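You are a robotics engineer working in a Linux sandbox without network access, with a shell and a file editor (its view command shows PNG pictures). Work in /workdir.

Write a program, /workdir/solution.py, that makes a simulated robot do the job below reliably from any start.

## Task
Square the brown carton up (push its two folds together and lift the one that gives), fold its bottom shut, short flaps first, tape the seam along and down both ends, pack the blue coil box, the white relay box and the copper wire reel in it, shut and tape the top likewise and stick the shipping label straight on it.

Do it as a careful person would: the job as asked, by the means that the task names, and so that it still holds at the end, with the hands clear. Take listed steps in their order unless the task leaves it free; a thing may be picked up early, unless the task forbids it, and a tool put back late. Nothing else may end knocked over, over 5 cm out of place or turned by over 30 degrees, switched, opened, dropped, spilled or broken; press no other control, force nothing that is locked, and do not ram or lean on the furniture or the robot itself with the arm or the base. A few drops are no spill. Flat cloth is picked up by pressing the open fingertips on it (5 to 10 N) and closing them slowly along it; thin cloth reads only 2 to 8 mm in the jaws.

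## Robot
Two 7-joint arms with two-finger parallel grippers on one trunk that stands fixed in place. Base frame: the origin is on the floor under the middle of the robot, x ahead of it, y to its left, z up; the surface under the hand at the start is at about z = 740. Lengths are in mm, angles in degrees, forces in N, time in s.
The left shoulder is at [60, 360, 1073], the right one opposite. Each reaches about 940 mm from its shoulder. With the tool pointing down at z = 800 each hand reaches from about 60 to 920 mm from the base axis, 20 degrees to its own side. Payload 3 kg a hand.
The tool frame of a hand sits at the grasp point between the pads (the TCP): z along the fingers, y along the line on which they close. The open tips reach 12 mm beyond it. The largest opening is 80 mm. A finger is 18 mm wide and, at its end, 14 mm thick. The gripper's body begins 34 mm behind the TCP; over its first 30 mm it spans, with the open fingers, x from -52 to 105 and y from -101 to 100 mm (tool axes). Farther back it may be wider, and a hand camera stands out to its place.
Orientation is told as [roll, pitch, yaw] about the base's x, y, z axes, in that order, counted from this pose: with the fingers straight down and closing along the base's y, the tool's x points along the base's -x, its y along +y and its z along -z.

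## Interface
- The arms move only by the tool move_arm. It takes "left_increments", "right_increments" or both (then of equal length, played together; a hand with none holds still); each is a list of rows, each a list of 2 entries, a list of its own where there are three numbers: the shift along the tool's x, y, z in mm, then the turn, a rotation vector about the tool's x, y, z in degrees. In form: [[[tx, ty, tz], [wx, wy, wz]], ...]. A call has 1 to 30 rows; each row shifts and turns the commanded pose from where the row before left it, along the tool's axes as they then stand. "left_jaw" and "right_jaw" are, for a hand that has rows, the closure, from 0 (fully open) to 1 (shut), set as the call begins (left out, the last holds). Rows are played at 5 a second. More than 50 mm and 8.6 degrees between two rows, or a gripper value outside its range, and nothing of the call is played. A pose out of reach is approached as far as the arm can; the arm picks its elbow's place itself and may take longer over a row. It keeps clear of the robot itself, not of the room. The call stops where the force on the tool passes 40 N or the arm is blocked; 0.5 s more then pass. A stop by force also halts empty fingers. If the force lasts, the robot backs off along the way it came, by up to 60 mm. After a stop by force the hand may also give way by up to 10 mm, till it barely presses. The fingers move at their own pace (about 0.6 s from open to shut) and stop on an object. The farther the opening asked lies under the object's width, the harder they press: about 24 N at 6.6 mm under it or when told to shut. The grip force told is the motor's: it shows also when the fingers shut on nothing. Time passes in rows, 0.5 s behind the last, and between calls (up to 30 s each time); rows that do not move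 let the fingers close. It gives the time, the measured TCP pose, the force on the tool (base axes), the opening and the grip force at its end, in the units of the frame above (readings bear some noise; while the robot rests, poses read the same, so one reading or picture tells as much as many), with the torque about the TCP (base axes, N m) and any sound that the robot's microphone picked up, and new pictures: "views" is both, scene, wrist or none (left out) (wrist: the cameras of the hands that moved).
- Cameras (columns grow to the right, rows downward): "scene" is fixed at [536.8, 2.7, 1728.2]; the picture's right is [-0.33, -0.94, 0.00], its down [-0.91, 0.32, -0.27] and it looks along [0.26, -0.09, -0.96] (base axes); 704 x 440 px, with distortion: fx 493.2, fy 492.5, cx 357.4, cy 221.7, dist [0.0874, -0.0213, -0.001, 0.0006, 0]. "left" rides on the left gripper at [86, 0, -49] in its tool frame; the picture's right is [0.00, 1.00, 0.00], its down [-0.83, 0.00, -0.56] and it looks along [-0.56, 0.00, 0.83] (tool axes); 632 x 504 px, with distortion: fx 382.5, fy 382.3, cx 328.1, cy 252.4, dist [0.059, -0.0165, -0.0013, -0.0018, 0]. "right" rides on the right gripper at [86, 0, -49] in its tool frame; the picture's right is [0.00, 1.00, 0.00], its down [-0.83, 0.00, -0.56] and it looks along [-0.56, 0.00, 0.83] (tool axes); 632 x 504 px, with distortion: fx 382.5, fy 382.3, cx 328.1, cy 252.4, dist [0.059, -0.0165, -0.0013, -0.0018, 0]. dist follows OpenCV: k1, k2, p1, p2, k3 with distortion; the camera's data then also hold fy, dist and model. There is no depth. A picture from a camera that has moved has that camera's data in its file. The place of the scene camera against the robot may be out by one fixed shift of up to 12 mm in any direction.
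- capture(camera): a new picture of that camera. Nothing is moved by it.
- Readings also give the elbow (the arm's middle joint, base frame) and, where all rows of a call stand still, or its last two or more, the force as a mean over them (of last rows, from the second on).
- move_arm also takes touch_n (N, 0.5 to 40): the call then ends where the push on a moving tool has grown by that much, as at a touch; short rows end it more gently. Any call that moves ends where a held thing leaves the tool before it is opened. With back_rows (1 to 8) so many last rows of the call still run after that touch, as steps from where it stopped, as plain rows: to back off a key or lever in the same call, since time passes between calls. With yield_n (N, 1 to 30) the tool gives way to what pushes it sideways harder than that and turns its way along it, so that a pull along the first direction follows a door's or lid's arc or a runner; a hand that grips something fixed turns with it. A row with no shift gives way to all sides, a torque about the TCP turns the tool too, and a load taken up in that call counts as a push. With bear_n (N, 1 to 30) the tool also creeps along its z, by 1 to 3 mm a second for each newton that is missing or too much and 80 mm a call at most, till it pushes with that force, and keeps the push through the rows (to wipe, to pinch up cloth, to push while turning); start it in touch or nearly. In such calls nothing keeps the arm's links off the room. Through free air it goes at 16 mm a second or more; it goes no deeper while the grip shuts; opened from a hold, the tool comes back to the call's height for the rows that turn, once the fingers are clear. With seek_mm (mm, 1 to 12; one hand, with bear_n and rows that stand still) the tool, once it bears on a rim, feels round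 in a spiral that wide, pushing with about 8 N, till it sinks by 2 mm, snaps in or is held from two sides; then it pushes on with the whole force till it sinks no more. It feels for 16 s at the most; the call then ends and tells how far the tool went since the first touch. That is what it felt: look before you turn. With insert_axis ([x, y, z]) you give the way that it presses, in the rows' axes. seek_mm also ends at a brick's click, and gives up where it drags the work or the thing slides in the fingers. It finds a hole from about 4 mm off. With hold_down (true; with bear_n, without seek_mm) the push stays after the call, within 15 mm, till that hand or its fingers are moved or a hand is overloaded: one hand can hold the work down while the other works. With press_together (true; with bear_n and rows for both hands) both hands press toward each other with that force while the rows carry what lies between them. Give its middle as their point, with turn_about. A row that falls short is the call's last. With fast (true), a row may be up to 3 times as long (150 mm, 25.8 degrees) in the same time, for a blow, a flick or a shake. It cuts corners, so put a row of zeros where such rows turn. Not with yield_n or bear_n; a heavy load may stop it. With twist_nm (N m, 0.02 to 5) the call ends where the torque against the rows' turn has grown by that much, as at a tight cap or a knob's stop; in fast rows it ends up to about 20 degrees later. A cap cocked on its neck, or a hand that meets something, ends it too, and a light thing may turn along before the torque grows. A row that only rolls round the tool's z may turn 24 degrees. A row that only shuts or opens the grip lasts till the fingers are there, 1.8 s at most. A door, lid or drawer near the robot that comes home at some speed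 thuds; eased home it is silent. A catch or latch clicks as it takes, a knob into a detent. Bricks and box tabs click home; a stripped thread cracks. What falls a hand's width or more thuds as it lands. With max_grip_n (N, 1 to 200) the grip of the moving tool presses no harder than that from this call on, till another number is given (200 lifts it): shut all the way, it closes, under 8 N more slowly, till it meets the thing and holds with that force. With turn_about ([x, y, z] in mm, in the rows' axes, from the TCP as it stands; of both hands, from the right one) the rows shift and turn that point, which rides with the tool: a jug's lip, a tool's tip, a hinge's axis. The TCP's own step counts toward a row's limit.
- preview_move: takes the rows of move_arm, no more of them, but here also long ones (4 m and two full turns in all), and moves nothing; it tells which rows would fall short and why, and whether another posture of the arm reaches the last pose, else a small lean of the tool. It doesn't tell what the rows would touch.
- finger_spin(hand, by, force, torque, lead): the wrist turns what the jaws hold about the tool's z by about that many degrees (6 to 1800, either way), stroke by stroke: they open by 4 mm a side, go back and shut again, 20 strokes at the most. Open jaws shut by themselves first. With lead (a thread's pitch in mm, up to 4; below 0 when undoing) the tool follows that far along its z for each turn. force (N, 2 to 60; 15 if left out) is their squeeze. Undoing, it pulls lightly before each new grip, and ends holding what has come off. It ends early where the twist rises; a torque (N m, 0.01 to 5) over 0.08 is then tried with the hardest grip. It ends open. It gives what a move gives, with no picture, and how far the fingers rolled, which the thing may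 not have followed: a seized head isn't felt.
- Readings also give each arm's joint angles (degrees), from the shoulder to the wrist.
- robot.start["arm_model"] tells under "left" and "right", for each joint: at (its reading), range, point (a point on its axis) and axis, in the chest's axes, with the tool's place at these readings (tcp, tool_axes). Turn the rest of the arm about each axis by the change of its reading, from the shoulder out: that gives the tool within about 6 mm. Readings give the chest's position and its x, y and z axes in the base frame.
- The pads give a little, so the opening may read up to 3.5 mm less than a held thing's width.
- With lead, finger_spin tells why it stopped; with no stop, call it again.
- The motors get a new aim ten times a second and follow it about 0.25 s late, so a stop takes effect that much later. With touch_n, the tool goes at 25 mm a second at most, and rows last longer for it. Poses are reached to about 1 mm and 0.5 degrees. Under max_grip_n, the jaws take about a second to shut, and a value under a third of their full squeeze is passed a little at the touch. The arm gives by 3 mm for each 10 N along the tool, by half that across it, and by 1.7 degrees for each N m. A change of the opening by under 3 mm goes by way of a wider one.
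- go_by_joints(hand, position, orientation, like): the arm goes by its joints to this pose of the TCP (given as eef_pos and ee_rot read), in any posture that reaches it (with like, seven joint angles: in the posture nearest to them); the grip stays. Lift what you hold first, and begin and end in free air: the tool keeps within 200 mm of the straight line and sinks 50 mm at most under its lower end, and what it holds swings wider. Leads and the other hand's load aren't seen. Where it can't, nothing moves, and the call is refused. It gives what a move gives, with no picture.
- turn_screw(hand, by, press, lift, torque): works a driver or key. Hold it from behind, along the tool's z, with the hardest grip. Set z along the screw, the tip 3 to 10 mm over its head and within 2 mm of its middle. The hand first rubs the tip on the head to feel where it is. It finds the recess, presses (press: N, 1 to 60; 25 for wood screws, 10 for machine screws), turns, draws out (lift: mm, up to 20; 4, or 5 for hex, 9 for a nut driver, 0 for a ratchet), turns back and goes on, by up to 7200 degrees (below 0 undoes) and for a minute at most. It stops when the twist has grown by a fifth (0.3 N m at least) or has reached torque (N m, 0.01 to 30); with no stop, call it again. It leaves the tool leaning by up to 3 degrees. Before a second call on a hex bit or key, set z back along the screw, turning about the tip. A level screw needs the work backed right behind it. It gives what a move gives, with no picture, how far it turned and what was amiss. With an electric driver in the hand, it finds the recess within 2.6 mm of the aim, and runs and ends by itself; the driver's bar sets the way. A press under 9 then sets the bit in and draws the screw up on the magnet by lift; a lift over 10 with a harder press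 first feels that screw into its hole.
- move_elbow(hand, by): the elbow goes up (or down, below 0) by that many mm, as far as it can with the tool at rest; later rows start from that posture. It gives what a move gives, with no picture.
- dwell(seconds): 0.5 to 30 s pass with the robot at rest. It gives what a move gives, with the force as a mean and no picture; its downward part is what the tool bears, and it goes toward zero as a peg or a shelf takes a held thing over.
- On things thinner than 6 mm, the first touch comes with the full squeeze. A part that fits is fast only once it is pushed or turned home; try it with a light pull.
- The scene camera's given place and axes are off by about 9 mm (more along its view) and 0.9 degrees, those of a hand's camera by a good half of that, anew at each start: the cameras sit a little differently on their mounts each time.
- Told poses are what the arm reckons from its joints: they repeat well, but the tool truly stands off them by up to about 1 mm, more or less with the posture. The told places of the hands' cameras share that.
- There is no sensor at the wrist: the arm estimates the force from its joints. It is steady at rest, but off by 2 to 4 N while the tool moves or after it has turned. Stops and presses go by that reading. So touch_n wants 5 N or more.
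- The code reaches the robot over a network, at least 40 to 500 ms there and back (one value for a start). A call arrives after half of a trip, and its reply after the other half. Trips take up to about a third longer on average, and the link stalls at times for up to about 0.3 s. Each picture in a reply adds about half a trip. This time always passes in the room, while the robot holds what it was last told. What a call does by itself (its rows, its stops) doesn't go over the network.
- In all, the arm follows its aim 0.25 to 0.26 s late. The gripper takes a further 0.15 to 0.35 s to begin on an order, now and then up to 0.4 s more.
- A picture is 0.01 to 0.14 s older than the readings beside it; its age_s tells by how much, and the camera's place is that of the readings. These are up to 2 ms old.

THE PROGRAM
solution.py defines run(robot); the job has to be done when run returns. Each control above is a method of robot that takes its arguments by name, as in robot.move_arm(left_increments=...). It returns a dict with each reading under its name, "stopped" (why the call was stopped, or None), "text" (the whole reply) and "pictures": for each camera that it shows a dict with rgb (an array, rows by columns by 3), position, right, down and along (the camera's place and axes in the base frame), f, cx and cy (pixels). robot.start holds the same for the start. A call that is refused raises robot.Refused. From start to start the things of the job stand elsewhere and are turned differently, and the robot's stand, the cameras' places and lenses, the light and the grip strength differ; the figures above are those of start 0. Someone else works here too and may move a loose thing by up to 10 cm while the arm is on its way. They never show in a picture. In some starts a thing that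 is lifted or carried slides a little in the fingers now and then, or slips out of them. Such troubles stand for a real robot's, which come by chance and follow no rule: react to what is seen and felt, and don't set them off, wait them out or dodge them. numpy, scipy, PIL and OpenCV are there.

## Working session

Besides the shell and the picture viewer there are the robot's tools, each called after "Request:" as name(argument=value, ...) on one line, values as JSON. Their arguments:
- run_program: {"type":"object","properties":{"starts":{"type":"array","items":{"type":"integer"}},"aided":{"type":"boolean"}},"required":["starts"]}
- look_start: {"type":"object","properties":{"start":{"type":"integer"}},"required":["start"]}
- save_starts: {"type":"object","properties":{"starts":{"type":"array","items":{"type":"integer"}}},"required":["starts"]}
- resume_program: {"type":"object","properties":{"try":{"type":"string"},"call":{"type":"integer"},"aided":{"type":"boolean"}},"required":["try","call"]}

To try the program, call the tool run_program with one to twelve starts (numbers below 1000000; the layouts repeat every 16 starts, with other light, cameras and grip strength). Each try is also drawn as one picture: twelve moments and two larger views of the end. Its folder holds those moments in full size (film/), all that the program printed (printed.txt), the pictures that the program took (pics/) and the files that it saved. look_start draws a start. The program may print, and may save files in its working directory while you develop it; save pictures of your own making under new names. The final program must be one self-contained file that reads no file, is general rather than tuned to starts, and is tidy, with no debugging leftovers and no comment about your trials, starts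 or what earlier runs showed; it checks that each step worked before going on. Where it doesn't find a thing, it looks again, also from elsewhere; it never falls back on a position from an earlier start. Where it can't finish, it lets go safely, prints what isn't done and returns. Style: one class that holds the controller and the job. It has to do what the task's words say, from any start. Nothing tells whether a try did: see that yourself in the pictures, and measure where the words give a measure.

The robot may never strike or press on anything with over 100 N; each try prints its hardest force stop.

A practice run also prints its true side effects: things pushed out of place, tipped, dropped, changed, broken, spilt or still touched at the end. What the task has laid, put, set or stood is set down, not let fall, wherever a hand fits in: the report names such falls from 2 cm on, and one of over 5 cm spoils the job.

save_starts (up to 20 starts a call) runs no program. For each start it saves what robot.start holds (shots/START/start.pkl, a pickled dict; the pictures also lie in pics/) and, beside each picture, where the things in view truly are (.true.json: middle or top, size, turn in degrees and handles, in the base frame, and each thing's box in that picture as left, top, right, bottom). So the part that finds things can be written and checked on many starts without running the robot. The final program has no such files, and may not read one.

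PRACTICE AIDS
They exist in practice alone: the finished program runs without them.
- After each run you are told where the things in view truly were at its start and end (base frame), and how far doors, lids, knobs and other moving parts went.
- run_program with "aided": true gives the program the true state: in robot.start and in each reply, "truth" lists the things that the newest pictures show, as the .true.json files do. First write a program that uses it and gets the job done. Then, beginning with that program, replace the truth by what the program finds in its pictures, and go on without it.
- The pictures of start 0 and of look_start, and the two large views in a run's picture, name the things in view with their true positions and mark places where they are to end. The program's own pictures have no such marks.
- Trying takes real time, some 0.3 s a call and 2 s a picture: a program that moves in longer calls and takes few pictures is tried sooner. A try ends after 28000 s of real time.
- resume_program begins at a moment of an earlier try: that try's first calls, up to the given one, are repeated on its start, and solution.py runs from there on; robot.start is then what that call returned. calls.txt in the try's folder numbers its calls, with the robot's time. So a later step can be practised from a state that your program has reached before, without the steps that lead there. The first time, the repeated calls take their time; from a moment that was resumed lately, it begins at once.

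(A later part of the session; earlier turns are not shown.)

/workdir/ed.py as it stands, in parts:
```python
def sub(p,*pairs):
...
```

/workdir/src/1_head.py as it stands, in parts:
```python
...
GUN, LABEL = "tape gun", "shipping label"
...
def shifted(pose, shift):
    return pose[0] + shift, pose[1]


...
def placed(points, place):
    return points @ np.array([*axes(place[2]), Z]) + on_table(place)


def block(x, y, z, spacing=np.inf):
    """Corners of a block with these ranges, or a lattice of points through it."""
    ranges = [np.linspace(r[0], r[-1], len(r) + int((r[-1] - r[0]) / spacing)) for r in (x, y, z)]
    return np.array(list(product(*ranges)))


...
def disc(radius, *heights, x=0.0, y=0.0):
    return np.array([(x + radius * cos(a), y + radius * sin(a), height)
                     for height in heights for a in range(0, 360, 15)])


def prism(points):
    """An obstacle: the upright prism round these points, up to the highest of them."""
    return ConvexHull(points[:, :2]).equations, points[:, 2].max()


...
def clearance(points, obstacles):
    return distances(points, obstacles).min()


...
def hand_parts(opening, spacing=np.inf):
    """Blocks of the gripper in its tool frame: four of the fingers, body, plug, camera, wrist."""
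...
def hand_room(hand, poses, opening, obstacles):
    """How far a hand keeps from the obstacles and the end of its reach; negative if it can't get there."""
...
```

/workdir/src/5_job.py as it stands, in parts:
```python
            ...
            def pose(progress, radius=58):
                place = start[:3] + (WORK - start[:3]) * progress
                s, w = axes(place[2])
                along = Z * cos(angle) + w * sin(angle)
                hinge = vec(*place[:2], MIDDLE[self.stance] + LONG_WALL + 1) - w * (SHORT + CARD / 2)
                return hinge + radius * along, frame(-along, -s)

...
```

```bash
cd /workdir && cat src/5_job.py
```

```text
    # ------------------------------------------------------------ handling loose things

    def look_again(self, name, hand, tolerance=15):
        """Update a thing's place from the hand's newest picture; it must still be about there."""
        form, before = self.forms[name], self.places[name]
        forms = [form] if form is FORMS[name][0] else FORMS[name]
        if not self.recognise(name, forms, [self.pictures[hand]], 0.4, before, 40):
            self.rise(hand, height=1000)
            self.find(name)
            raise RuntimeError(f"the {name} isn't where it was")
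        shift = self.places[name] - before
        if (self.forms[name].size != form.size or np.linalg.norm(shift[:2]) > tolerance
                or abs(wrap(shift[2], 0, form.period)) > 10):
            raise RuntimeError(f"the {name} has moved")

    def pick(self, name, grasp, looks):
        """Go to a thing, looking at it so many times on the way, and grip it."""
        hand, width = grasp.hand, self.forms[name].size[1]

        def backed(distance):
            pose = self.grasp_pose(name, self.places[name], grasp)
            return shifted(pose, -distance * pose[1][:, 2])

        self.travel(**{hand: [shifted(backed(HOVER), 70 * Z), backed(HOVER)]}, jaws={hand: grasp.opening},
                    views="wrist" if looks else None)
        if looks:
            self.look_again(name, hand)
        self.move(**{hand: backed(45)}, step=25, views="wrist" if looks > 1 else None)
        if looks > 1:
            self.look_again(name, hand, 6)
        if self.move(**{hand: backed(0)}, step=10, touch=12):
            raise RuntimeError(f"the fingers met something above the {name}")
        if abs(self.grip(hand, 0) - width + 1) > 5:
            self.grip(hand, grasp.opening)
            raise RuntimeError(f"the {name} isn't well in the jaws")
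        self.held[hand] = SimpleNamespace(name=name, pose=backed(0), opening=grasp.opening, width=width)

    def set_down(self, hand, pose, lift):
        """Carry what the hand holds to a pose, lower it till it stands, and let go."""
        held = self.held[hand]
        above = shifted(pose, lift * Z)
        self.rise(hand, height=above[0][2])
        self.travel(**{hand: [above, shifted(pose, 25 * Z)]}, step=30, degrees=7)
        self.move(**{hand: pose}, step=6, touch=8)
        self.grip(hand, held.opening)
        del self.held[hand]
        self.move(**{hand: shifted(self.aim[hand], -HOVER * pose[1][:, 2])}, views="wrist")

    def shift(self, name, spot, grasp, setting):
        """Move a loose thing to another place on the table."""
        hand = grasp.hand
        other = "left" if hand == "right" else "right"
        if abs(self.aim[other][0][1]) < 500:
            self.park(other)
        self.pick(name, grasp, 2 * (name in GOODS))
        start, end = self.aim[hand], self.grasp_pose(name, spot, setting)
        way = np.vstack([disc(120, 0) * k + start[0] + (end[0] - start[0]) * share
                         for k in (0.3, 0.65, 1) for share in np.linspace(0, 1, 12)])
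        obstacles = self.obstacles(name) + [self.carton_solid()]
        lift = next((lift for lift in (45, 60, 100) if clearance(way + (lift - 30) * Z, obstacles) > 8), 200)
        self.set_down(hand, end, lift)
        self.places[name] = spot
        if name in GOODS:
            self.look_again(name, hand)
        self.rise(hand)

    def drag(self, hand, start, end, opening, press):
        """Press the fingertips on a thing, by so many mm, and slide it along the table."""
        self.travel(**{hand: [shifted(start, 130 * Z - 30 * start[1][:, 2]), shifted(start, 25 * Z)]},
                    jaws={hand: opening})
        self.move(**{hand: shifted(start, -press * Z)}, step=8, rest=1)
        self.move(**{hand: shifted(end, -press * Z)}, step=12, degrees=3, rest=1)
        self.move(**{hand: [shifted(end, 30 * Z), shifted(end, 130 * Z - 30 * end[1][:, 2])]})

    def nudge(self, name, spot, way):
        """Slide a thing that can't be gripped where it lies."""
        hand = way[0]
        self.park("left" if hand == "right" else "right")
        if name in GOODS:
            pose = self.nudging(self.places[name], *way)
            self.travel(**{hand: shifted(pose, 60 * Z - HOVER * pose[1][:, 2])}, jaws={hand: 80}, views="wrist")
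            self.look_again(name, hand)
        self.drag(hand, *(self.nudging(place, *way) for place in (self.places[name], spot)), 4, 4)
        self.places[name] = spot
        self.rise(hand)
        self.find(name)

    def arrange(self, goods, keep_free):
        """Move goods about until these are out of the way and stand fit for packing."""
        for _ in range(4):
            for action, name, spot, *way in self.plan_moves(goods, keep_free):
                action(name, spot, *way)
                if np.linalg.norm(self.places[name][:2] - spot[:2]) > 8:
                    break
            else:
                return
        raise RuntimeError("the goods are still in the way")

    def let_go(self):
        """Put back what the hands still hold, but for the sticky label, and take them up and away."""
        for hand in HANDS:
            held = self.held.get(hand)
            try:
                if held and self.opening(hand) < held.width / 2:
                    del self.held[hand]
                elif held and held.name == GUN:
                    self.put_gun_back()
                elif held and held.name in GOODS:
                    self.set_down(hand, held.pose, 180)
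                if hand not in self.held and self.opening(hand) < 10:
                    self.grip(hand, 40)
                self.rise(hand, height=max(1000, self.aim[hand][0][2] + 20))
            except RuntimeError as trouble:
                print(f"Taking the {hand} hand away: {trouble}")
        self.unwind(*(hand for hand in HANDS if hand not in self.held and self.aim[hand][0][2] > 990))

    # ------------------------------------------------------------ erecting the carton

    def make_room(self):
        """Choose where to open the carton, and move the goods that are in the way."""
        self.site = self.choose_site()
        keep_free = np.vstack([self.opening_room(self.site)[0], self.working_room()])
        self.arrange(GOODS, keep_free[keep_free[:, 2] < TABLE + 65])

    def drag_carton(self, start, end, height):
        """Slide the carton along the table under the right hand's open fingertips."""
        self.drag("right", *(at_tip(on_table(place, height), leaning(-axes(place[2])[0], 0))
                             for place in (start, end)), 80, 7)

    def square_up(self):
        """Open the flat carton and fold it beyond square, so that it springs back to square."""
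        for _ in range(8):
            state = self.carton_now()
            off_site = abs(state[:3] - self.site) / (12, 12, 4)
            if state[3] > 70 or self.stance != "lying":
                return
            if state[3] > 15:
                self.overfold(state[:3], state[3])
            elif off_site.max() > 1:
                middles = [place - vec(*axes(place[2])[1][:2], 0) * SHORT for place in (state[:3], self.site)]
                self.drag_carton(*middles, 11.6)
                self.carton[:3] = self.site
            else:
                self.pop_open(state[:3])
        raise RuntimeError("the carton doesn't stay square")

    def squeeze(self, yaw):
        """The force with which the hands press toward each other across this direction."""
        return (self.force("left") - self.force("right")) @ axes(yaw)[1] / 2

    def pop_open(self, site):
        """Push the two folds together and lift the right one, which gives."""
        def left(press):
            return at_left_fold(site, 1, -press, 1.6)

        self.travel([at_left_fold(site, 0, 12, 120), at_left_fold(site, 0, 12, 25)],
                    [at_right_fold(site, 0, -12, 125), at_right_fold(site, 0, -12, 30)],
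                    jaws={"left": 56, "right": 56})
        self.move(at_left_fold(site, 1, 8, 4), at_right_fold(site, 0, -8, 10), step=10)
        self.move([left(-4), left(11)], [at_right_fold(site, 0, press, 7.5) for press in (-4, 11)],
                  step=3, rest=2)
        self.move(right=at_right_fold(site, 0, 11, 31), step=6, rest=2)
        self.move(left(4), [at_right_fold(site, 20, 6), at_right_fold(site, 27, 4), at_right_fold(site, 33, 4)],
                  step=6, rest=3)
        if self.squeeze(site[2]) > 16:
            self.move(left(2), [at_right_fold(site, 20, 0), at_right_fold(site, 0, 5, 10)], step=10)
            self.move(at_left_fold(site, 1, 12, 4), at_right_fold(site, 0, -12, 10), step=8)
            self.rise(*HANDS, height=900)
            return
        self.move(right=[at_right_fold(site, angle, 4) for angle in (39, 45)], step=10, rest=1)
        self.move(left=at_left_fold(site, 22, -2, 8.2), step=10)
        self.move(right=[at_right_fold(site, angle, 2) for angle in (50, 55, 60)], step=10, rest=4)
        self.move(right=[at_right_fold(site, 45, -1), at_right_fold(site, 30, -6),
                         at_right_fold(site, 22, -20)], step=12)
        self.move([at_left_fold(site, 22, 15, 14), at_left_fold(site, 10, 30, 180)],
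                  [at_right_fold(site, 22, -22, 10), at_right_fold(site, 22, -22, 130)])
        self.carton[3] = 21

    def overfold(self, site, angle):
        """Lead the risen fold over to the other side, as far as the creases go, and back."""
        beside = astride_fold(site, angle, -10, -10)
        self.travel([at_left_fold(site, 12, 20, 130), at_left_fold(site, 12, 14, 25)],
                    [shifted(beside, 80 * Z), shifted(beside, 25 * Z)], jaws={"left": 56, "right": 50})
        self.move(at_left_fold(site, 12, 10, 7), astride_fold(site, angle, -3, -8), step=12)
        self.move(at_left_fold(site, 12, 1.5, 5.2), astride_fold(site, angle, 2, 2), step=4)
        self.move(at_left_fold(site, 24, 2.5, 8.8),
                  [astride_fold(site, a, 3, 2) for a in np.linspace(angle, 70, 8)[1:]], step=10)
        upright = range(74, 99, 6)
        self.move([at_left_fold(site, 24, max(3, 27 - 74 * cos(a) / sin(a)), 8.8) for a in upright],
                  [astride_fold(site, a, 8, 1) for a in upright], step=6, rest=1)
        self.move(left=[at_left_fold(site, 24, 45, 20), at_left_fold(site, 24, 85, 150),
                        at_left_fold(site, 0, 220, 250)])
        self.move(right=[astride_fold(site, a, 7) for a in np.linspace(102, 133, 8)], step=10, rest=10)
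        self.move(right=[astride_fold(site, a, 0) for a in range(125, 74, -10)], step=15, rest=1)
        self.move(right=shifted(self.aim["right"], 100 * Z - 30 * axes(site[2])[1]))
        self.carton[3] = 78

    def tumble(self, tumble, start, end, stance, state):
        """Squeeze the carton between both hands, turn it, and see that it is as meant."""
        def both(*pairs):
            return {hand: list(poses) for hand, poses in zip(HANDS, zip(*pairs))}

        def at(progress, lift, press):
            return tumbling(tumble, start, end, progress, lift, press)

        self.travel(**both(at(0, 110, -40), at(0, 0, -18)), jaws={"left": 44, "right": 44})
        trouble = None
        try:
            self.move(**both(at(0, 0, -6)), step=8)
            self.move(**both(at(0, 0, 5)), step=3, rest=2)
            if self.squeeze(start[2]) < 4:
                raise RuntimeError("the carton isn't between the hands")
            self.move(**both(*(at(k, 11, 5) for k in np.linspace(0, 1, 10))), step=15, degrees=5)
            self.move(**both(at(1, -1, 5)), step=4, rest=1)
        except RuntimeError as error:
            trouble = error
        apart = {hand: side * axes(end[2])[1] for hand, side in HANDS.items()}
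        self.move(**{hand: shifted(self.aim[hand], 23 * apart[hand]) for hand in HANDS}, step=10)
        self.move(**{hand: shifted(self.aim[hand], 27 * apart[hand] + 130 * Z) for hand in HANDS})
        self.before_turn = self.stance, self.carton
        self.stance, self.carton = stance, state
        self.view_carton()
        if trouble or self.stance != stance:
            raise RuntimeError(trouble or "the carton hasn't turned")

    def stand_up(self):
        """Stand the squared carton on its top flaps."""
        self.square_up()
        if self.stance == "lying":
            state, end = self.carton, standing_place(self.site)
            start = state[:3] - vec(*axes(state[2])[1][:2], 0) * 112 * cos(state[3]) / sin(state[3])
            self.tumble(STAND_UP, start, end, "bottom up", vec(*end[:2], -90, 88, 0, 0, 0, 0))

    def turn_over(self):
        """Turn the carton end over end, in two quarter turns, onto its taped bottom."""
        turns = {"bottom up": (ONTO_END, TURNING, TURNING - 15 * X, "on end"),
                 "on end": (ONTO_BOTTOM, TURNING - 15 * X, TURNING + 20 * X, "upright")}
        self.carton_now()
        while self.stance in turns:
            tumble, start, end, stance = turns[self.stance]
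            if (abs(self.carton[:3] - start) > (15, 15, 6)).any():
                self.tumble(SWIVEL, self.carton[:3], start, self.stance, vec(*start, *self.carton[3:]))
            self.tumble(tumble, self.carton[:3], end, stance, vec(*end, 90, 0, 0, 0, 0))

    # ------------------------------------------------------------ flaps

    def hinges(self):
        """The middle of each upper flap's hinge, with the direction outward from it."""
        s, w = axes(self.carton[2])
        middle = vec(*self.carton[:2], MIDDLE[self.stance])
        return {FAR: (middle + s * LONG + Z * SHORT_WALL, s), NEAR: (middle - s * LONG + Z * SHORT_WALL, -s),
                LEFT: (middle + w * SHORT + Z * LONG_WALL, w), RIGHT: (middle - w * SHORT + Z * LONG_WALL, -w)}

    def align(self):
        """Lead the standing carton by its right flap to the working place."""
        for _ in range(3):
            start = self.carton_now().copy()
            if (abs(start[:3] - WORK) < (18, 18, 6)).all():
                return
            angle = np.clip(start[RIGHT], -60, 30)

            def pose(progress, radius=58):
                place = start[:3] + (WORK - start[:3]) * progress
                s, w = axes(place[2])
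                along = Z * cos(angle) + w * sin(angle)
                hinge = vec(*place[:2], MIDDLE[self.stance] + LONG_WALL + 1) - w * (SHORT + CARD / 2)
                return hinge + radius * along, frame(-along, -s)

            self.travel(right=[shifted(pose(0, 110), 40 * Z), pose(0, 110), pose(0)], jaws={"right": 56})
            if self.grip("right", 0) < 0.5:
                raise RuntimeError("the flap isn't in the jaws")
            self.move(right=[pose(k) for k in np.linspace(0.2, 1, 5)], step=15, degrees=5)
            self.grip("right", 40)
            self.move(right=[pose(1, 110), shifted(pose(1, 110), 40 * Z)])
            self.carton[:3] = WORK
        raise RuntimeError("the carton doesn't stay at the working place")

    def splay(self, left_flap, right_flap):
< truncated lines 279-372 >
...eft": 80})
            self.move(left=self.on_short_flaps(-20), step=12)
            self.fold_right_flap(holding=True)
            self.move(left=[self.on_short_flaps(15, 11), shifted(self.on_short_flaps(70), 20 * w),
                            shifted(self.on_short_flaps(100), 60 * w - 60 * s)], views="both")
            if self.find_carton()[RIGHT] < 60:
                raise RuntimeError("the right flap isn't under the fingers")
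        first = min(self.carton[LEFT], 80)
        self.travel(left=[self.astride_seam(first, 18, 70), self.astride_seam(first, 18, max(first / 4, 0))],
                    jaws={"left": 44})
        self.move(left=[*(self.astride_seam(angle) for angle in (*np.arange(first, 88, 11), 92, 98)),
                        self.astride_seam(98, 0, -5)], step=12, rest=2)
        self.move(right=[shifted(self.aim["right"], 50 * Z - 30 * axes(self.carton[2])[1]),
                         self.lookout("right")], views="both")
        self.carton[LEFT] = 90
        if self.find_carton()[4:].min() < 60:
            raise RuntimeError("the flaps aren't shut")

    # ------------------------------------------------------------ taping

    def top(self):
        """The middle of the shut carton's upper face."""
        return vec(*self.carton[:2], MIDDLE[self.stance] + LONG_WALL + CARD / 2)

    def beyond_far_end(self):
        """Two poses that lead the gun, nose down, from the right to above the carton's far end."""
        above = [rolling(self.top(), self.carton[2], 138, 20, 90, pitch, 0) for pitch in (80, 88)]
        return [shifted(above[0], -150 * axes(self.carton[2])[1]), above[1]]

    def take_gun(self):
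        self.travel(right=(vec(560, -500, 1050), TOOL_DOWN))
        self.unwind("right")
        self.pick(GUN, SimpleNamespace(hand="right", lean=0, shift=0, depth=14, opening=60,
                                       heading=self.places[GUN][2]), 1)
        self.gun_home = self.places[GUN]
        self.rise("right", height=970)
        self.move(right=self.beyond_far_end(), step=30, degrees=6, views="wrist")

    def put_gun_back(self):
        """Level the gun beside the carton and lay it where it was taken."""
        position, rotation = self.aim["right"]
        if rotation[2, 2] > -0.5:
            s, w = axes(self.carton[2])
            self.move(right=[(position + 40 * Z, turn(Z, 6) @ rotation),
                             (self.top() + 40 * s - 230 * w + 110 * Z, leaning(-s, 0))], step=40, degrees=7)
        self.set_down("right", self.held["right"].pose, 100)

    def turn_face_up(self, name, spot, grasp, setting):
        """Lift the gun by the end of its handle till it hangs, and lay it down on its other face."""
        position, rotation = self.grasp_pose(name, spot, setting)
        ahead, left = axes(spot[2])

        def at(forward, up, lean):
            return position + forward * ahead + up * Z, turn(left, -lean) @ rotation

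        self.pick(name, grasp, 0)
        try:
            self.rise("right", height=at(0, 320, 0)[0][2])
            self.move(right=(at(40, 320, 0)[0], self.aim["right"][1]), step=20)
            self.travel(right=[at(40, 320, 0), at(150, 310, 45)], step=20)
            self.move(right=[at(150, 282, 45), at(70, 245, 40), at(0, 195, 30), at(0, 100, 15), at(0, 10, 0)],
                      step=15, degrees=5, rest=2)
        finally:
            self.held.pop("right", None)
            self.grip("right", grasp.opening)
        self.rise("right")

    def fetch_gun(self):
        """See that the gun lies in its place; bring it back if it has slipped out of the jaws."""
        for _ in range(7):
            self.find(GUN)
            if self.forms[GUN] is FORMS[GUN][0] and (abs(self.places[GUN] - self.gun_home) < (15, 15, 8)).all():
                self.gun_home = None
                return
            middle = on_table(self.places[GUN])
            eye = middle + 330 * Z + 170 * unit(vec(300, -600, TABLE) - middle)
            self.travel(right=within_reach("right", looking(eye, middle)), jaws={"right": 80}, views="wrist")
            self.recognise(GUN, [self.forms[GUN]], [self.pictures["right"]], 0.6, self.places[GUN], 20)
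            action, *plan = self.plan_return()
            action(GUN, *plan)
        raise RuntimeError("the gun isn't back in its place")

    def roll_tape(self):
        """Run the gun up the far end, along the seam and down the near end, and cut the tape."""
        top, yaw, far, near = self.top(), self.carton[2], LONG + CARD, -LONG - CARD
        s, w = axes(yaw)
        offset, droop = self.gun_seat()

        def at(*point):
            position, rotation = rolling(top, yaw, *point)
            return position - rotation @ droop.T @ offset, rotation @ droop.T

        def roll(*points, sound="rip"):
            self.move(right=[at(*point) for point in points], step=8, degrees=4, rest=4)
            return sound in self.heard

        def lay_tail(along, slope, pitch, first, *heights):
            """Roll over an end wall, pressing harder at each height till tape is heard to come off."""
            press = next((press for press in range(6, 31, 3) if roll((along, first, slope, pitch, press))), 0)
            for height in heights if press else ():
                any(roll((along, height, slope, pitch, press + more)) for more in (3, 6, 9))
            return press

        self.call("move_elbow", hand="right", by=150)
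        self.move(right=[at(138, 0, 90, 88, 0), at(126, -46, 90, 85, 0)], step=20)
        if not lay_tail(far, 90, 85, -46, -30, -11):
            raise RuntimeError("the tape doesn't take on the far end")
        roll(*((far, 0, slope, 76 + slope / 10, 9) for slope in (90, 70, 45, 20, 0)), (105, 0, 0, 75, 11))
        height = next((height for height in range(0, -9, -2) if roll((82, height, 0, 73, 11))), -4) - 1.5
        if not roll((60, height, 0, 70, 11), (0, height, 0, 65, 10)):
            raise RuntimeError("the tape doesn't run off the roll")
        pin = outside_flap(top - CARD * Z + SHORT * w - 20 * s, w, 90, 22, 32)
        self.move(left=[shifted(self.aim["left"], 37 * Z - 10 * s),
                        shifted(self.aim["left"], 52 * Z + 110 * w - 20 * s), shifted(pin, 40 * Z)],
                  jaws={"left": 40})
        self.move(left=shifted(pin, -8 * Z), step=10)
        roll((-50, height, 0, 55, 10), (-108, height, 0, 46, 10))
        self.move(right=[at(near - 8, 8, 0, 40, 0), at(near - 20, 10, -90, 28, 0),
                         at(near - 10, -11, -90, 15, 0)], step=14, degrees=6)
        lay_tail(near, -90, 15, -11, -31, -47)
        roll((near, -45, -90, 20, 2), (near, -45, -90, 40, 2))
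        for pitch in (45, 49, 53):
            if roll((near, -45, -90, pitch, 8), sound="snap"):
                break
        self.move(right=[at(-135, -45, -90, pitch, 0), at(-170, -40, -90, pitch, 0),
                         shifted(at(-168, 60, -90, 50, 0), -50 * w)], step=20)

    def taped(self):
        """Whether tape is seen along the whole seam and down both ends."""
        if self.carton_now()[4:].min() < 60:
            return False
        top, (s, w), end = self.top(), axes(self.carton[2]), LONG + CARD
        if self.tape_cover(top - 102 * s, s, 204, Z) < 0.9:
            return False
        self.travel(looking(top - 250 * s + 40 * w + 90 * Z, top - end * s - 20 * Z),
                    within_reach("right", looking(top + 220 * s - 90 * w + 90 * Z, top + end * s - 20 * Z)),
                    views="wrist")
        tails = [self.tape_cover(top + side * end * s - 10 * Z, -Z, 28, side * s) for side in (1, -1)]
        self.rise(*HANDS, height=1050)
        return min(tails) > 0.8

    def seal(self):
        """Shut the flaps on top and tape them, unless that is seen to be done."""
        if self.gun_home is not None:
            self.fetch_gun()
        if self.taped():
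            return
        self.shut()
        self.take_gun()
        self.roll_tape()
        self.put_gun_back()
        self.gun_home = None
        self.rise(*HANDS, height=1000)
        if not self.taped():
            raise RuntimeError("the tape doesn't cover the seam and both ends")

    # ------------------------------------------------------------ packing and labelling

    def pack(self, name):
        """Set one good on the carton's floor, with the hand turned so that it fits in."""
        self.open_out()
        contents = self.contents()
        fallen_in = contents > self.filled.setdefault(name, contents) + 400
        self.park("right")
        if name not in self.places:
            try:
                self.find(name, 0.75 if fallen_in else 0.5)
            except RuntimeError:
                if fallen_in:
                    return
                raise
        self.arrange([name], placed(disc(90, 0), self.carton))
        self.pick(name, self.packing_grasps(name, self.places[name])[0], 2)
        del self.places[name]
        length, width, tall = self.forms[name].size
        lean, shift, depth, (along, across), roll, height = PACKING[name]
        height += (tall - depth) * cos(roll) + width / 2 * sin(roll)
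        s, w = axes(self.carton[2])
        pose = at_tip(on_table(self.carton, height) + s * along + w * across, turn(w, -roll) @ leaning(-w, lean))
        above = shifted(pose, (190 - height) * Z)
        self.rise("left", height=above[0][2])
        self.travel(left=[above, shifted(pose, 30 * Z)], step=35)
        self.move(left=pose, step=6, touch=14)
        self.grip("left", width + (22 if roll else 10))
        del self.held["left"]
        self.move(left=[shifted(pose, 20 * Z - 0.3 * roll * s), shifted(above, -roll * s)], step=20, views="both")
        lid = 0.7 * plate(length, width, 0) + (tall + 5) * Z
        middle = on_table(self.carton) + s * along + w * (across - shift)
        score, _ = self.search(lambda place: [("not card", [placed(lid, place)])], "any", middle[:2], 18,
                               [self.carton[2] + 90], [self.pictures["left"]], 3.0)
        if score < 0.5:
            raise RuntimeError(f"the {name} isn't seen in the carton")

    def pinching(self, place, back=0.0, up=0.0):
        """The left jaws above and below the label's free end."""
        ahead, left = axes(place[2])
        return at_tip(on_table(place, 74.6 + up) - ahead * (36 + back), frame(ahead - Z, left))

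    def take_label(self):
        """Pinch the label's free end and peel it off upward."""
        def room(shift):
            poses = [self.pinching(self.places[LABEL], back, up) for back, up in ((0, 0), (45, 0), (45, 60))]
            return clearance(hand_points(poses, 44), [self.carton_solid(self.carton + np.pad(shift, (0, 6)))])

        state = self.carton_now()
        w = axes(state[2])[1][:2]
        shift = next((-k * w for k in range(0, 100, 15) if room(-k * w) > 12), -100 * w)
        if shift.any():
            self.drag_carton(state[:3], state[:3] + vec(*shift, 0), self.top()[2] - TABLE)
            self.carton[:2] += shift
            self.view_carton()
        place = self.places[LABEL]
        ahead = axes(place[2])[0]
        self.travel(left=looking(on_table(place, 260) - 190 * ahead, on_table(place, 75)), views="wrist")
        self.look_again(LABEL, "left")
        place = self.places[LABEL]
        self.travel(left=[self.pinching(place, 45, 80), self.pinching(place, 45)], jaws={"left": 44})
        self.move(left=self.pinching(place), step=12)
        self.grip("left", 0)
        self.held["left"] = SimpleNamespace(name=LABEL, width=0)
        self.move(left=self.pinching(place, 0, 130), step=10, views="both")

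    def stick_label(self):
        """Lay the label on the left flap, free end first, pin it, let go and dab it down."""
        if "left" not in self.held:
            if self.labelled():
                return
            self.take_label()
        s, w = axes(self.carton[2])
        line = self.top() + 38 * w

        def laying(angle, up, back=0.0):
            return at_tip(line + s * (45 - 82 * cos(angle) - back) + Z * (82 * sin(angle) + up), frame(s - Z, w))

        def dabbing(along, up):
            return at_tip(line + s * along + Z * up, leaning(s, 20), x=9)

        self.travel(left=[laying(53, 50), laying(53, 8)], step=30)
        self.move(left=[laying(53, -2), laying(45, -2), laying(35, -2), laying(25, -2), laying(15, -1),
                        laying(9, 0)], step=8, views="both")
        self.travel(right=[dabbing(85, 110), within_reach("right", dabbing(85, 20))], jaws={"right": 16})
        self.move(right=[dabbing(34, 12), dabbing(34, -4)], step=8, rest=1)
        self.move(left=laying(9, 6), jaws={"left": 14}, rest=4)
        del self.held["left"]
        self.move(left=[laying(9, 6, 15), laying(9, 6, 40)], step=6)
        self.move(left=shifted(laying(9, 90, 60), 130 * w))
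        for along in (5, -20, -45):
            self.move(right=[dabbing(along + 25, 15), dabbing(along, 15), dabbing(along, -4)], step=10, rest=1)
        self.move(right=[dabbing(-45, 30), dabbing(-45, 110)])
        if not self.labelled():
            raise RuntimeError("the label isn't seen straight on the top")

    def labelled(self):
        """Whether the whole label is seen on the carton's top, in line with the seam."""
        state = self.carton_now()
        pictures = list(self.pictures.values())

        def model(place):
            return [placed(plate(100, 64, self.top()[2] - TABLE), place)]

        score, place = self.search(lambda place: [("light", model(place))], "any", state[:2], 60,
                                   state[2] + np.arange(-20, 21, 5), pictures, 3.0)
        place, share, _ = self.refine(model, "not card", place, vec(10, 10, 6), pictures, (10, 5, 2))
        return score > 0.5 and share > 0.5 and abs(place[2] - state[2]) < 8

    # ------------------------------------------------------------ the job

    def steps(self):
        return [("find the things", self.survey),
                ("make room", self.make_room),
                ("square the carton up", self.square_up),
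                ("stand it up", self.stand_up),
                ("shut and tape the bottom", self.seal),
                ("turn it over", self.turn_over),
                *((f"pack the {name}", lambda name=name: self.pack(name)) for name in GOODS),
                ("shut and tape the top", self.seal),
                ("stick the label on", self.stick_label)]

    def attempt(self, title, step):
        for _ in range(8):
            try:
                step()
                return True
            except RuntimeError as trouble:
                print(f"Trying to {title}: {trouble}")
                self.let_go()
        return False

    def run(self):
        steps = self.steps()
        while steps and self.attempt(*steps[0]):
            steps.pop(0)
        self.attempt("take the hands away", lambda: self.park(*HANDS))
        print("Not done: " + "; ".join(title for title, _ in steps) if steps else "The job is done.")
```

```bash
cd /workdir && ./py rec.py 076_start21 2 1 161 160:scene 175
```

```text
(no output)
```

View /workdir/pics/a.png

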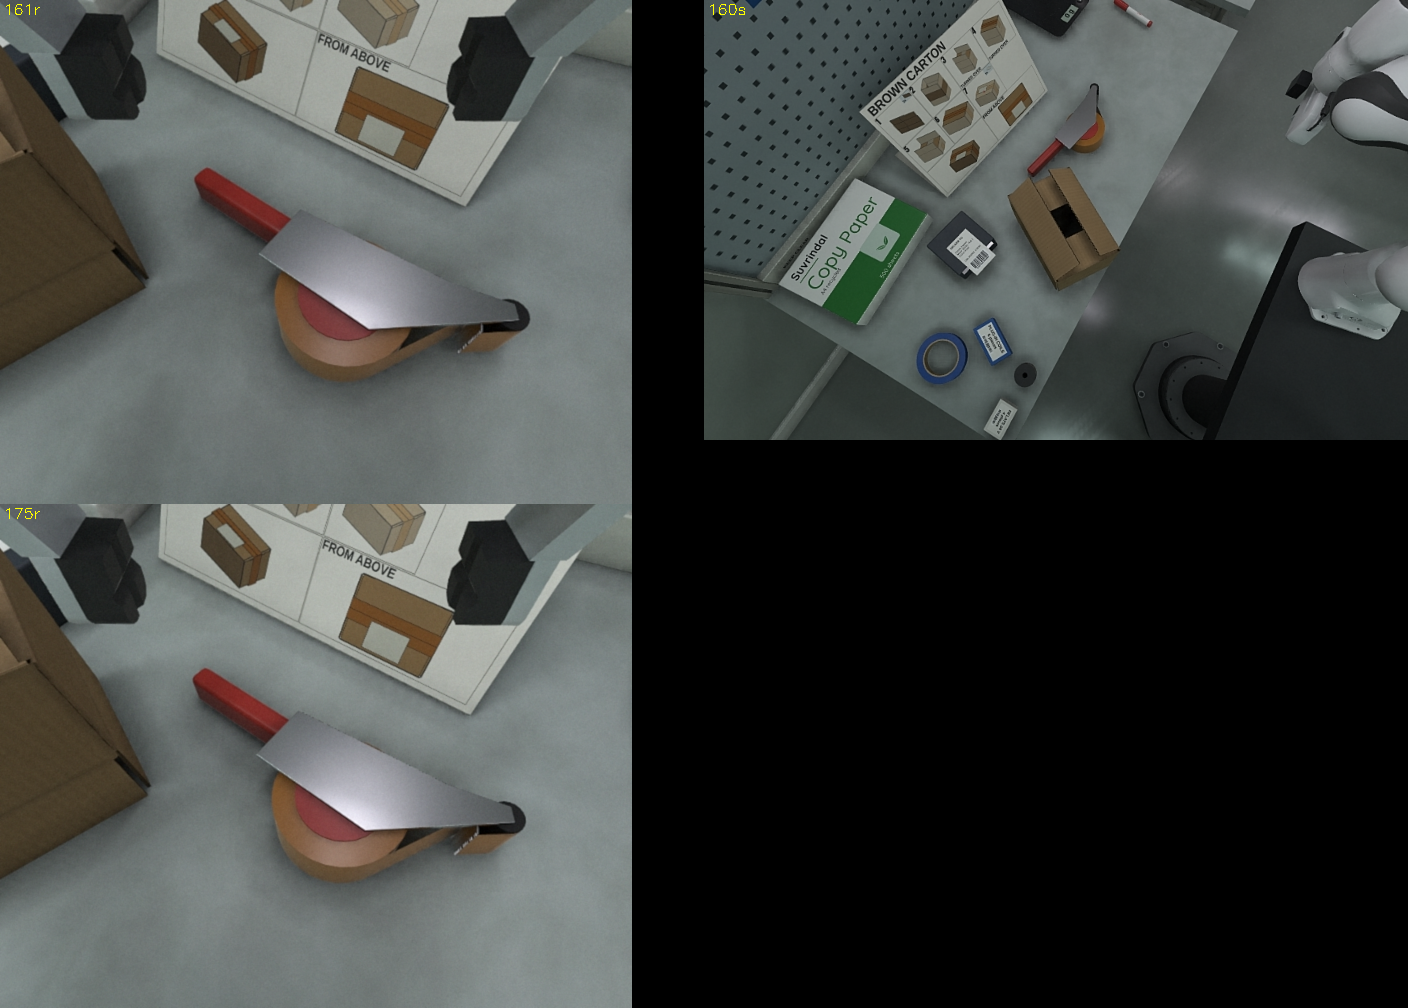

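```bash
cd /workdir && sed -n 278,375p src/5_job.py
```

```text
    def splay(self, left_flap, right_flap):
        """Bend two opposite flaps outward till they stay out of the way."""
        leans = {LEFT: (5, 20), RIGHT: (5, 20), NEAR: (5, 20), FAR: (0, 8)}
        for _ in range(3):
            state = self.carton_now()
            if max(state[left_flap], state[right_flap]) < -45:
                return
            hinges = self.hinges()
            flaps = dict(zip(HANDS, (left_flap, right_flap)))
            first = {hand: np.clip(state[flap], -60, 40) for hand, flap in flaps.items()}

            def at(hand, angle, radius=58, gap=0):
                lean = np.interp(angle, [-60, 0], leans[flaps[hand]])
                return inside_flap(*hinges[flaps[hand]], angle, radius, lean, gap)

            self.travel(*([at(hand, 0, 135, 12 + max(first[hand], 0)), at(hand, first[hand], 58, 12)]
                          for hand in HANDS), jaws={"left": 56, "right": 56})
            bends = np.linspace(0, max(first.values()) + 105, 12)
            self.move(*([at(hand, max(first[hand] - bend, -105)) for bend in bends] for hand in HANDS),
                      step=15, rest=2)
            retreat = (-70, 65, 5), (-40, 75, 10), (-25, 140, 10), (-40, 150, 30)
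            self.travel(*([within_reach(hand, at(hand, *way)) for way in retreat] for hand in HANDS), step=20)
            self.carton[[left_flap, right_flap]] = -60
        raise RuntimeError("the flaps don't stay spread")

    def open_out(self):
        self.align()
        self.splay(LEFT, RIGHT)
        if self.stance == "upright":
            self.splay(NEAR, FAR)

    def fold_short_flaps(self):
        """Fold both short flaps well in at once; they spring back only part of the way."""
        hinges, first = self.hinges(), np.minimum(self.carton[[NEAR, FAR]], 60)

        def both(angles, gap=0.0, up=0.0):
            near, far = angles
            lean = np.interp(far, [-60, 0, 80], [-8, 0, 18])
            radii = np.interp(angles, [20, 80], [58, 40])
            return (shifted(outside_flap(*hinges[NEAR], near, radii[0], 28, gap * 1.8), up * Z),
                    shifted(outside_flap(*hinges[FAR], far, radii[1], lean, gap), up * Z))

        def paths(*pairs):
            return [list(poses) for poses in zip(*pairs)]

        self.travel(*paths(both(first, 12, 110), both(first, 12)), jaws={"left": 56, "right": 56})
        steps = np.linspace(first, (130, 130), int((130 - first.min()) / 10) + 1)
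        self.move(*paths(*(both(angles, -2 * (angles.min() < 0)) for angles in steps)), step=12, rest=5)
        self.move(*paths(both((100, 100)), both((70, 70), 8), both((70, 70), 20, 70)), step=15)
        self.carton[[NEAR, FAR]] = 65
        self.travel(right=self.lookout("right"), views="both")
        if self.find_carton()[[NEAR, FAR]].min() < 35:
            raise RuntimeError("a short flap hasn't stayed folded")

    def on_short_flaps(self, up, lean=3.0):
        """The left hand's open fingers on both short flaps, near the left wall."""
        s, w = axes(self.carton[2])
        return at_tip(self.hinges()[LEFT][0] - 35 * w + up * Z, frame(0.1 * s - w * sin(lean) - Z, w))

    def fold_right_flap(self, holding=False):
        """Fold the right long flap down and keep the right hand on it.

        The left hand, if it is holding the short flaps down, leans away to let the flap pass.
        """
        hinge, out = self.hinges()[RIGHT]
        first = min(self.carton[RIGHT], 80)
        angles = (*np.arange(first, 88, 11), 92, 96)

        def at(angle, gap=0.0):
            return outside_flap(hinge + 20 * axes(self.carton[2])[0], out, angle, 58 if angle < 50 else 50, 42, gap)

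        self.travel(right=[shifted(at(first, 24), 70 * Z), at(first, 24)], jaws={"right": 40})
        held = [self.on_short_flaps(-20, np.interp(angle, [10, 45], [3, 11])) for angle in angles]
        self.move(held if holding else None, [at(angle, -2 * (angle < 50)) for angle in angles], step=12, rest=2)
        self.carton[[NEAR, FAR, RIGHT]] = 90

    def astride_seam(self, angle, gap=0.0, up=0.0):
        """The left hand at the left flap's near end; once that is shut, on both long flaps."""
        hinge, w = self.hinges()[LEFT]
        s = axes(self.carton[2])[0]
        if angle < 0:
            point = hinge + w * (CARD * cos(angle) - FLAP * sin(angle) - 2) + Z * (FLAP * cos(angle) - 18)
        else:
            point = hinge + w * (CARD * cos(angle) - 58 * sin(angle)) + Z * (58 * cos(angle) + CARD * sin(angle))
        return at_tip(point + w * (gap - 22) - s * 85 + Z * up, leaning(-s, 45), x=9)

    def shut(self):
        """Fold the short flaps, then the long ones, and leave the left hand holding them down."""
        if self.carton_now()[4:].min() > 25:
            self.fold_right_flap()
        else:
            self.open_out()
            self.fold_short_flaps()
            s, w = axes(self.carton[2])
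            self.move(left=[self.on_short_flaps(85), self.on_short_flaps(50)], jaws={"left": 80})
            self.move(left=self.on_short_flaps(-20), step=12)
            self.fold_right_flap(holding=True)
            self.move(left=[self.on_short_flaps(15, 11), shifted(self.on_short_flaps(70), 20 * w),
```

```bash
cd /workdir && cat ed.py && cat > /tmp/e.py <<'E'
from ed import sub
sub('4','''                 shifted(pose, 60 * Z)]
        return hand_room(grasp.hand, poses, grasp.opening, obstacles)''','''                 shifted(pose, 60 * Z)]
        if name == GUN:
            body = pose[0] + np.vstack(hand_parts(grasp.opening, 18)[4:]) @ pose[1].T
            if clearance(body, [prism(placed(solid, place)) for solid in self.forms[name].solids]) < 2:
                return -1.0
        return hand_room(grasp.hand, poses, grasp.opening, obstacles)''')
sub('1','''                  [disc(54, 0, 64, x=74, y=-26.5), block((-116, 30), (-40, 11), (0, 50)),
                   block((110, 192), (-10, 50), (0, 72))], period=360, grip=-95,''','''                  [disc(54, 0, 64, x=74, y=-26.5), block((-116, 0), (-11, 11), (0, 35)),
                   block((-6, 30), (-40, 11), (0, 58)), block((110, 192), (-10, 50), (0, 72))], period=360, grip=-95,''')
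E
./py /tmp/e.py; cat gtest.py | head -40; cat src/3_vision.py | sed -n 1,465p | grep -n "def " 
```

```text
def sub(p,*pairs):
    import glob
    p=glob.glob('/workdir/src/%s*'%p)[0] if len(p)==1 else '/workdir/'+p
    s=open(p).read()
    for a,b in zip(pairs[::2],pairs[1::2]):
        try:
            if isinstance(a,tuple):
                i=s.index(a[0]); k=s.index(a[1],i) if a[1] else len(s); s=s[:i]+b+s[k:]
            else:
                s.index(a); s=s.replace(a,b)
        except ValueError: print('NOT FOUND',p,repr(a)[:150])
    open(p,'w').write(s)
from rec import *
def g(run,n,m=None):
    j=load(run,n); P,R=j.pose('right'); t=load(run,m or n).truth.get('red tape gun')
    old=j.refine; out=[]
    def ref(*a): r=old(*a); out.append((r[0].round(1),round(r[1],2))); return r
    j.refine=ref
    try: r=j.gun_seat()[0]
    except RuntimeError as e: r=e
    h,c=(R.T@(vec(*t['handles'][0])-P),R.T@(vec(*t['centre'])-P))
    print(run,n,r,*out,'true x %.1f z %.1f droop %.1f'%(h[0]-57,(c[2]*h[0]-h[2]*c[0])/(h[0]-c[0]),np.degrees((c[2]-h[2])/(h[0]-c[0]))))
if __name__=='__main__':
  for a in(('053_start9',83,83),('053_start6',93,93),('053_start9',103,101),('053_start6',114,112)): g(*a)
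3:    def develop(self, camera, shot):
26:    def hide_robot(self, picture):
46:    def camera_pose(self, picture, mount=None):
52:    def project(self, picture, points, mount=None):
57:    def sample(self, picture, points, blur=0.0):
64:    def top_view(self, picture, middle, half, cell):
72:        def kernel(size):
87:    def search(self, zones, margin, middle, span, yaws, pictures, cell, taken=()):
129:    def edges(self, picture, parts, feature, leeway):
174:    def misfit(self, picture, parts, found, mount=None):
181:    def refine(self, model, feature, guess, spread, pictures, leeways=(6, 3)):
193:            def residuals(state):
203:    def spot(self, name, form, picture, near=None, span=125):
205:        def zones(place):
208:        def model(place):
211:        def closer_look(place):
238:    def without_carton(self, picture):
247:    def recognise(self, name, forms, pictures, least, *near):
256:    def spot_carton(self, pictures, stance, guess, span=125, swing=15):
258:        def model(state):
261:        def zones(place):
277:    def scan(self, stance, state, indices, angles, pictures):
282:        def cover(index, angle):
300:    def find_carton(self):
321:    def view_carton(self):
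329:    def carton_now(self):
334:    def gun_seat(self):
338:        def model(state):
349:    def tape_cover(self, start, along, length, normal):
364:    def contents(self):
370:    def find(self, name, least=0.5):
388:    def survey(self):
410:    def calibrate(self, pictures):
424:            def residuals(x):
441:    def map_table(self, pictures):
447:        def edge(strips):
```

```bash
cd /workdir && sed -n '200,256p;300,409p' src/3_vision.py; cat rec.py | head -40
```

```text
    # ------------------------------------------------------------ finding things

    def spot(self, name, form, picture, near=None, span=125):
        """A thing's place in this form and the edges that show it, near a place or anywhere; else None."""
        def zones(place):
            return [(tone, [placed(area, place)]) for tone, area in form.zones]

        def model(place):
            return [placed(part, place) for part in form.parts]

        def closer_look(place):
            yaws = place[2] + (np.arange(-8, 9, 2) if form.period > 1 else np.zeros(1))
            score, place = self.search(zones, form.margin, place[:2], 12, yaws, [picture], 1.5)
            spread = vec(10, 10, 6 if form.period > 1 else 0.01)
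            place, share, finds = self.refine(model, form.feature, place, spread, [picture], (4, 2))
            place = vec(*place[:2], wrap(place[2], 0, form.period))
            return SimpleNamespace(form=form, place=place, model=model, finds=finds, score=score,
                                   share=share * (score > (0.2 if near is None else 0.12)))

        yaws = np.arange(0, form.period, 10)
        if near is None:
            taken = self.obstacles(name)
            picture = self.without_carton(picture)
            tiles = [tile for tile in product((650, 850), range(-760, 400, 230))
                     if self.sample(picture, level_grid(on_table(tile), (2, 2), 50))[1].any()]
            peaks = [self.search(zones, form.margin, vec(*tile), (102, 117), yaws, [picture],
                                 3.0 if name in GOODS else 4.0, taken)
                     for tile in tiles]
        else:
            peaks = [self.search(zones, form.margin, near[:2], span, yaws + near[2], [picture], 3.0)]
        peaks.sort(key=lambda peak: -peak[0])
        sights = [closer_look(place) for score, place in peaks[:2] if score > 0.1]
        if near is not None and sights and sights[0].share < 0.8:
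            sights.append(closer_look(near))
        return max((sight for sight in sights if sight.share > 0.4), default=None,
                   key=lambda sight: sight.share + sight.score * (near is None))

    def without_carton(self, picture):
        """The picture with the standing carton marked as unseen."""
        picture = SimpleNamespace(**{**vars(picture), "seen": picture.seen.copy()})
        for part in carton_plates(self.carton, self.stance) if self.stance != "lying" else ():
            pixels, depth = self.project(picture, part)
            if depth.min() > 15:
                cv2.fillConvexPoly(picture.seen, cv2.convexHull(np.int32(pixels)), 0)
        return picture

    def recognise(self, name, forms, pictures, least, *near):
        """Take a thing's form and place from the best sight of it, if so much of its outline fits."""
        sights = [self.spot(name, form, picture, *near) for form, picture in product(forms, pictures)]
        sights = [sight for sight in sights if sight and sight.share > least]
        if sights:
            sight = max(sights, key=lambda sight: sight.share + sight.score)
            self.forms[name], self.places[name] = sight.form, sight.place
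        return bool(sights)

    def spot_carton(self, pictures, stance, guess, span=125, swing=15):
    def find_carton(self):
        """Update the carton's stance and state from the newest pictures; if need be, search more widely."""
        sight = self.spot_carton(list(self.pictures.values()), self.stance, self.carton)
        if sight.share < 0.7:
            for camera in ("scene", *HANDS):
                if camera not in self.pictures:
                    self.call("capture", camera=camera)
            shapes = ([(angle, 0, 0, 0, 0) for angle in (2, 25, 50, 78)] if self.stance == "lying" else
                      [(90, short, long, short, long) for short, long in
                       ((0, 0), (0, -60), (-60, -60), (65, -60), (65, 40), (90, 90))])
            guesses = [(self.stance, vec(*self.carton[:3], *shape)) for shape in (self.carton[3:], *shapes)]
            for stance, guess in filter(None, [self.before_turn, *guesses]):
                other = self.spot_carton(list(self.pictures.values()), stance, guess, 200, 35)
                sight = max(sight, other, key=lambda sight: sight.share)
                if sight.share > 0.7:
                    break
        if sight.share < 0.55:
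            raise RuntimeError(f"the carton isn't seen {self.stance}")
        self.stance, self.carton, self.before_turn = sight.stance, sight.place, None
        return self.carton

    def view_carton(self):
        """Look at the carton from both sides and from above, with both hands off it."""
        self.travel(self.lookout("left"), self.lookout("right"), views="both")
        self.unwind(*HANDS)
        if not self.pictures:
            self.travel(self.lookout("left"), self.lookout("right"), views="both")
        return self.find_carton()

    def carton_now(self):
        """The carton's state from the newest pictures if all cameras have just seen it, or a new view."""
        at_lookout = all(np.linalg.norm(self.aim[hand][0] - self.lookout(hand)[0]) < 10 for hand in HANDS)
        return self.find_carton() if at_lookout and len(self.pictures) == 3 else self.view_carton()

    def gun_seat(self):
        """How the gun has shifted and drooped in the right jaws, from that hand's newest picture."""
        position, rotation = self.pose("right")

        def model(state):
            spin = turn(Y, state[3]) @ turn(Z, state[4])
            return [position + (part @ spin.T + state[:3]) @ rotation.T for part in HELD_GUN]

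        fits = [self.refine(model, "card", vec(along, 0, 0, 3, 0), vec(10, 1, 10, 6, 3),
                            [self.pictures["right"]], (9, 5, 2)) for along in (0, -9, -18)]
        (along, _, deeper, droop, _), share, _ = max(fits, key=lambda fit: fit[1] - abs(fit[0][0]) / 100)
        if share < 0.45 or abs(along) > 9 or abs(deeper) > 8 or abs(droop) > 8:
            raise RuntimeError("the gun doesn't sit well in the jaws")
        return deeper * Z, turn(Y, droop)

    def tape_cover(self, start, along, length, normal):
        """The share of a line on the carton that the newest pictures show under tape."""
        across = np.arange(-60, 61, 4)
        grid = (start + np.arange(0, length, 4)[:, None, None] * along
                + across[:, None] * axes(self.carton[2])[1])
        taped, shown = np.zeros((2, len(grid)), bool)
        for picture in self.pictures.values():
            colours, seen = self.sample(picture, grid)
            bare, middle = seen & (abs(across) > 42), abs(across) < 5
            if bare.any() and unit(picture.eye - grid.mean(axis=(0, 1))) @ normal > 0.2:
                tape = seen & (colours[..., 0] > np.median(colours[bare, 0]) + 0.15)
                taped |= tape[:, middle].all(axis=1)
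                shown |= seen[:, middle].all(axis=1)
        return taped.sum() / max(shown.sum(), 0.6 * len(grid))

    def contents(self):
        """How many square mm of the open carton's floor the hands' cameras see covered."""
        grid = placed(block((-104, 104), (-68, 68), (35,), 4), self.carton_now())
        samples = [self.sample(self.pictures[hand], grid[None]) for hand in HANDS]
        return 16 * np.mean([(seen & (colours[..., 0] < 0.2)).sum() for colours, seen in samples])

    def find(self, name, least=0.5):
        """Find a thing anywhere on the table: from above, then from several sides, then in other forms."""
        hands = [hand for hand in HANDS if hand not in self.held and self.aim[hand][0][2] > 950]
        if "scene" not in self.pictures or any(abs(self.aim[hand][0][1]) < 500 for hand in hands):
            self.park(*hands)
        pictures, likely = [self.pictures["scene"]], FORMS[name][:1 + (name == GUN)]
        found = self.recognise(name, likely, pictures, 0.75)
        for hand, y, heading in (("left", 200, 0), ("right", -480, 0), ("right", -200, 0),
                                 ("left", 320, -60), ("right", -560, 50)):
            if not found and hand in hands:
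                self.travel(**{hand: (vec(570, y, 1080), leaning(-axes(heading)[0], 6))}, jaws={hand: 80},
                            views="wrist")
                pictures.append(self.pictures[hand])
                found = self.recognise(name, likely, pictures[-1:], 0.75)
                self.park(hand)
        if not found and not self.recognise(name, FORMS[name], pictures, least):
            raise RuntimeError(f"the {name} isn't seen")

    def survey(self):
        """Find everything, and calibrate all cameras on what they see in common."""
        self.park(*HANDS)
        scene = self.pictures["scene"]
        flat = vec(720, -150, 0, 2, 0, 0, 0, 0)
        self.carton = self.spot_carton([scene], "lying", flat, 300, 45).place
        if self.spot_carton([scene], "lying", self.carton, 30, 5).share < 0.5:
            raise RuntimeError("the flat carton isn't seen")
        self.carton[3] = flat[3]
        for name in (LABEL, GUN, *GOODS):
            self.find(name)
        pictures = [scene]
        middle = np.clip(self.carton[1] - 75, -330, -130)
        for left, right in (((560, middle + 340, 0), (560, middle, 0)),
                            ((660, middle + 330, -75), (690, middle - 190, 75)),
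                            ((560, middle + 480, -30), (620, middle + 100, -40))):
            self.travel(*[(vec(x, y, 1000), leaning(-axes(heading)[0], 0))
                          for x, y, heading in (left, right)], views="wrist")
            pictures += self.pictures.values()
        self.calibrate(pictures)
        self.map_table(pictures)

import sys,pickle,glob,time,numpy as np,json
from types import SimpleNamespace as NS
exec(''.join(open(f).read() for f in sorted(glob.glob('/workdir/src/*.py'))))
np.set_printoptions(precision=1,suppress=True,linewidth=200)
def raw(run,n):
    d=pickle.load(open('/workdir/runs/%s/rec/%03d.pkl'%(run,n),'rb'))
    for p in d['pictures'].values(): p['rgb']=cv2.imdecode(p['rgb'],1)[:,:,::-1].copy()
    return d
def load(run,n,j=None):
    d=raw(run,n)
    if j is None:
        j=CartonPacker(NS(start=d['readings'])); vars(j).update(d['state'])
    j.readings=d['readings']; j.pictures={c:j.develop(c,p) for c,p in d['pictures'].items()}
    for c,p in d['pictures'].items():
        P=j.pictures[c]; P.rgb=cv2.undistort(p['rgb'],P.lens,vec(*p['dist']))
    j.truth={t['name']:t for t in d['truth']}
    return j
def recs(run): return sorted(int(f[-7:-4]) for f in glob.glob('/workdir/runs/%s/rec/*.pkl'%run))
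def draw(j,P,parts=(),scale=1,col=(0,255,0),im=None):
    if im is None: im=cv2.resize(P.rgb[:,:,::-1].copy(),None,fx=scale,fy=scale,interpolation=cv2.INTER_CUBIC)
    for part in parts:
        px,d=j.project(P,np.array(part))
        if d.min()>15: cv2.polylines(im,[cv2.convexHull(np.int32(((px+.5)*scale-.5)*16))],True,col,1,cv2.LINE_AA,4)
    return im
def sheet(ims,cols,out='pics/a.png'):
    h=max(i.shape[0] for i in ims); w=max(i.shape[1] for i in ims); rows=-(-len(ims)//cols)
    M=np.zeros((h*rows,w*cols,3),np.uint8)
    for k,i in enumerate(ims): M[k//cols*h:k//cols*h+i.shape[0],k%cols*w:k%cols*w+i.shape[1]]=i
    cv2.imwrite(out,M)
if __name__=='__main__':  # rec.py run cols scale n[:cams] ...
    run=sys.argv[1]; ims=[]; sc=float(sys.argv[3])
    for a in sys.argv[4:]:
        n,_,cams=a.partition(':'); d=raw(run,int(n))
        for c,p in d['pictures'].items():
            if not cams or c[0] in cams:
                im=cv2.resize(p['rgb'][:,:,::-1],None,fx=sc,fy=sc,interpolation=cv2.INTER_AREA if sc<1 else cv2.INTER_CUBIC)
                if c!='scene': im=im[::-1,::-1].copy()
                cv2.putText(im,n+c[0],(3,14),0,.5,(0,255,255),1); ims.append(im)
    sheet(ims,int(sys.argv[2]))
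```

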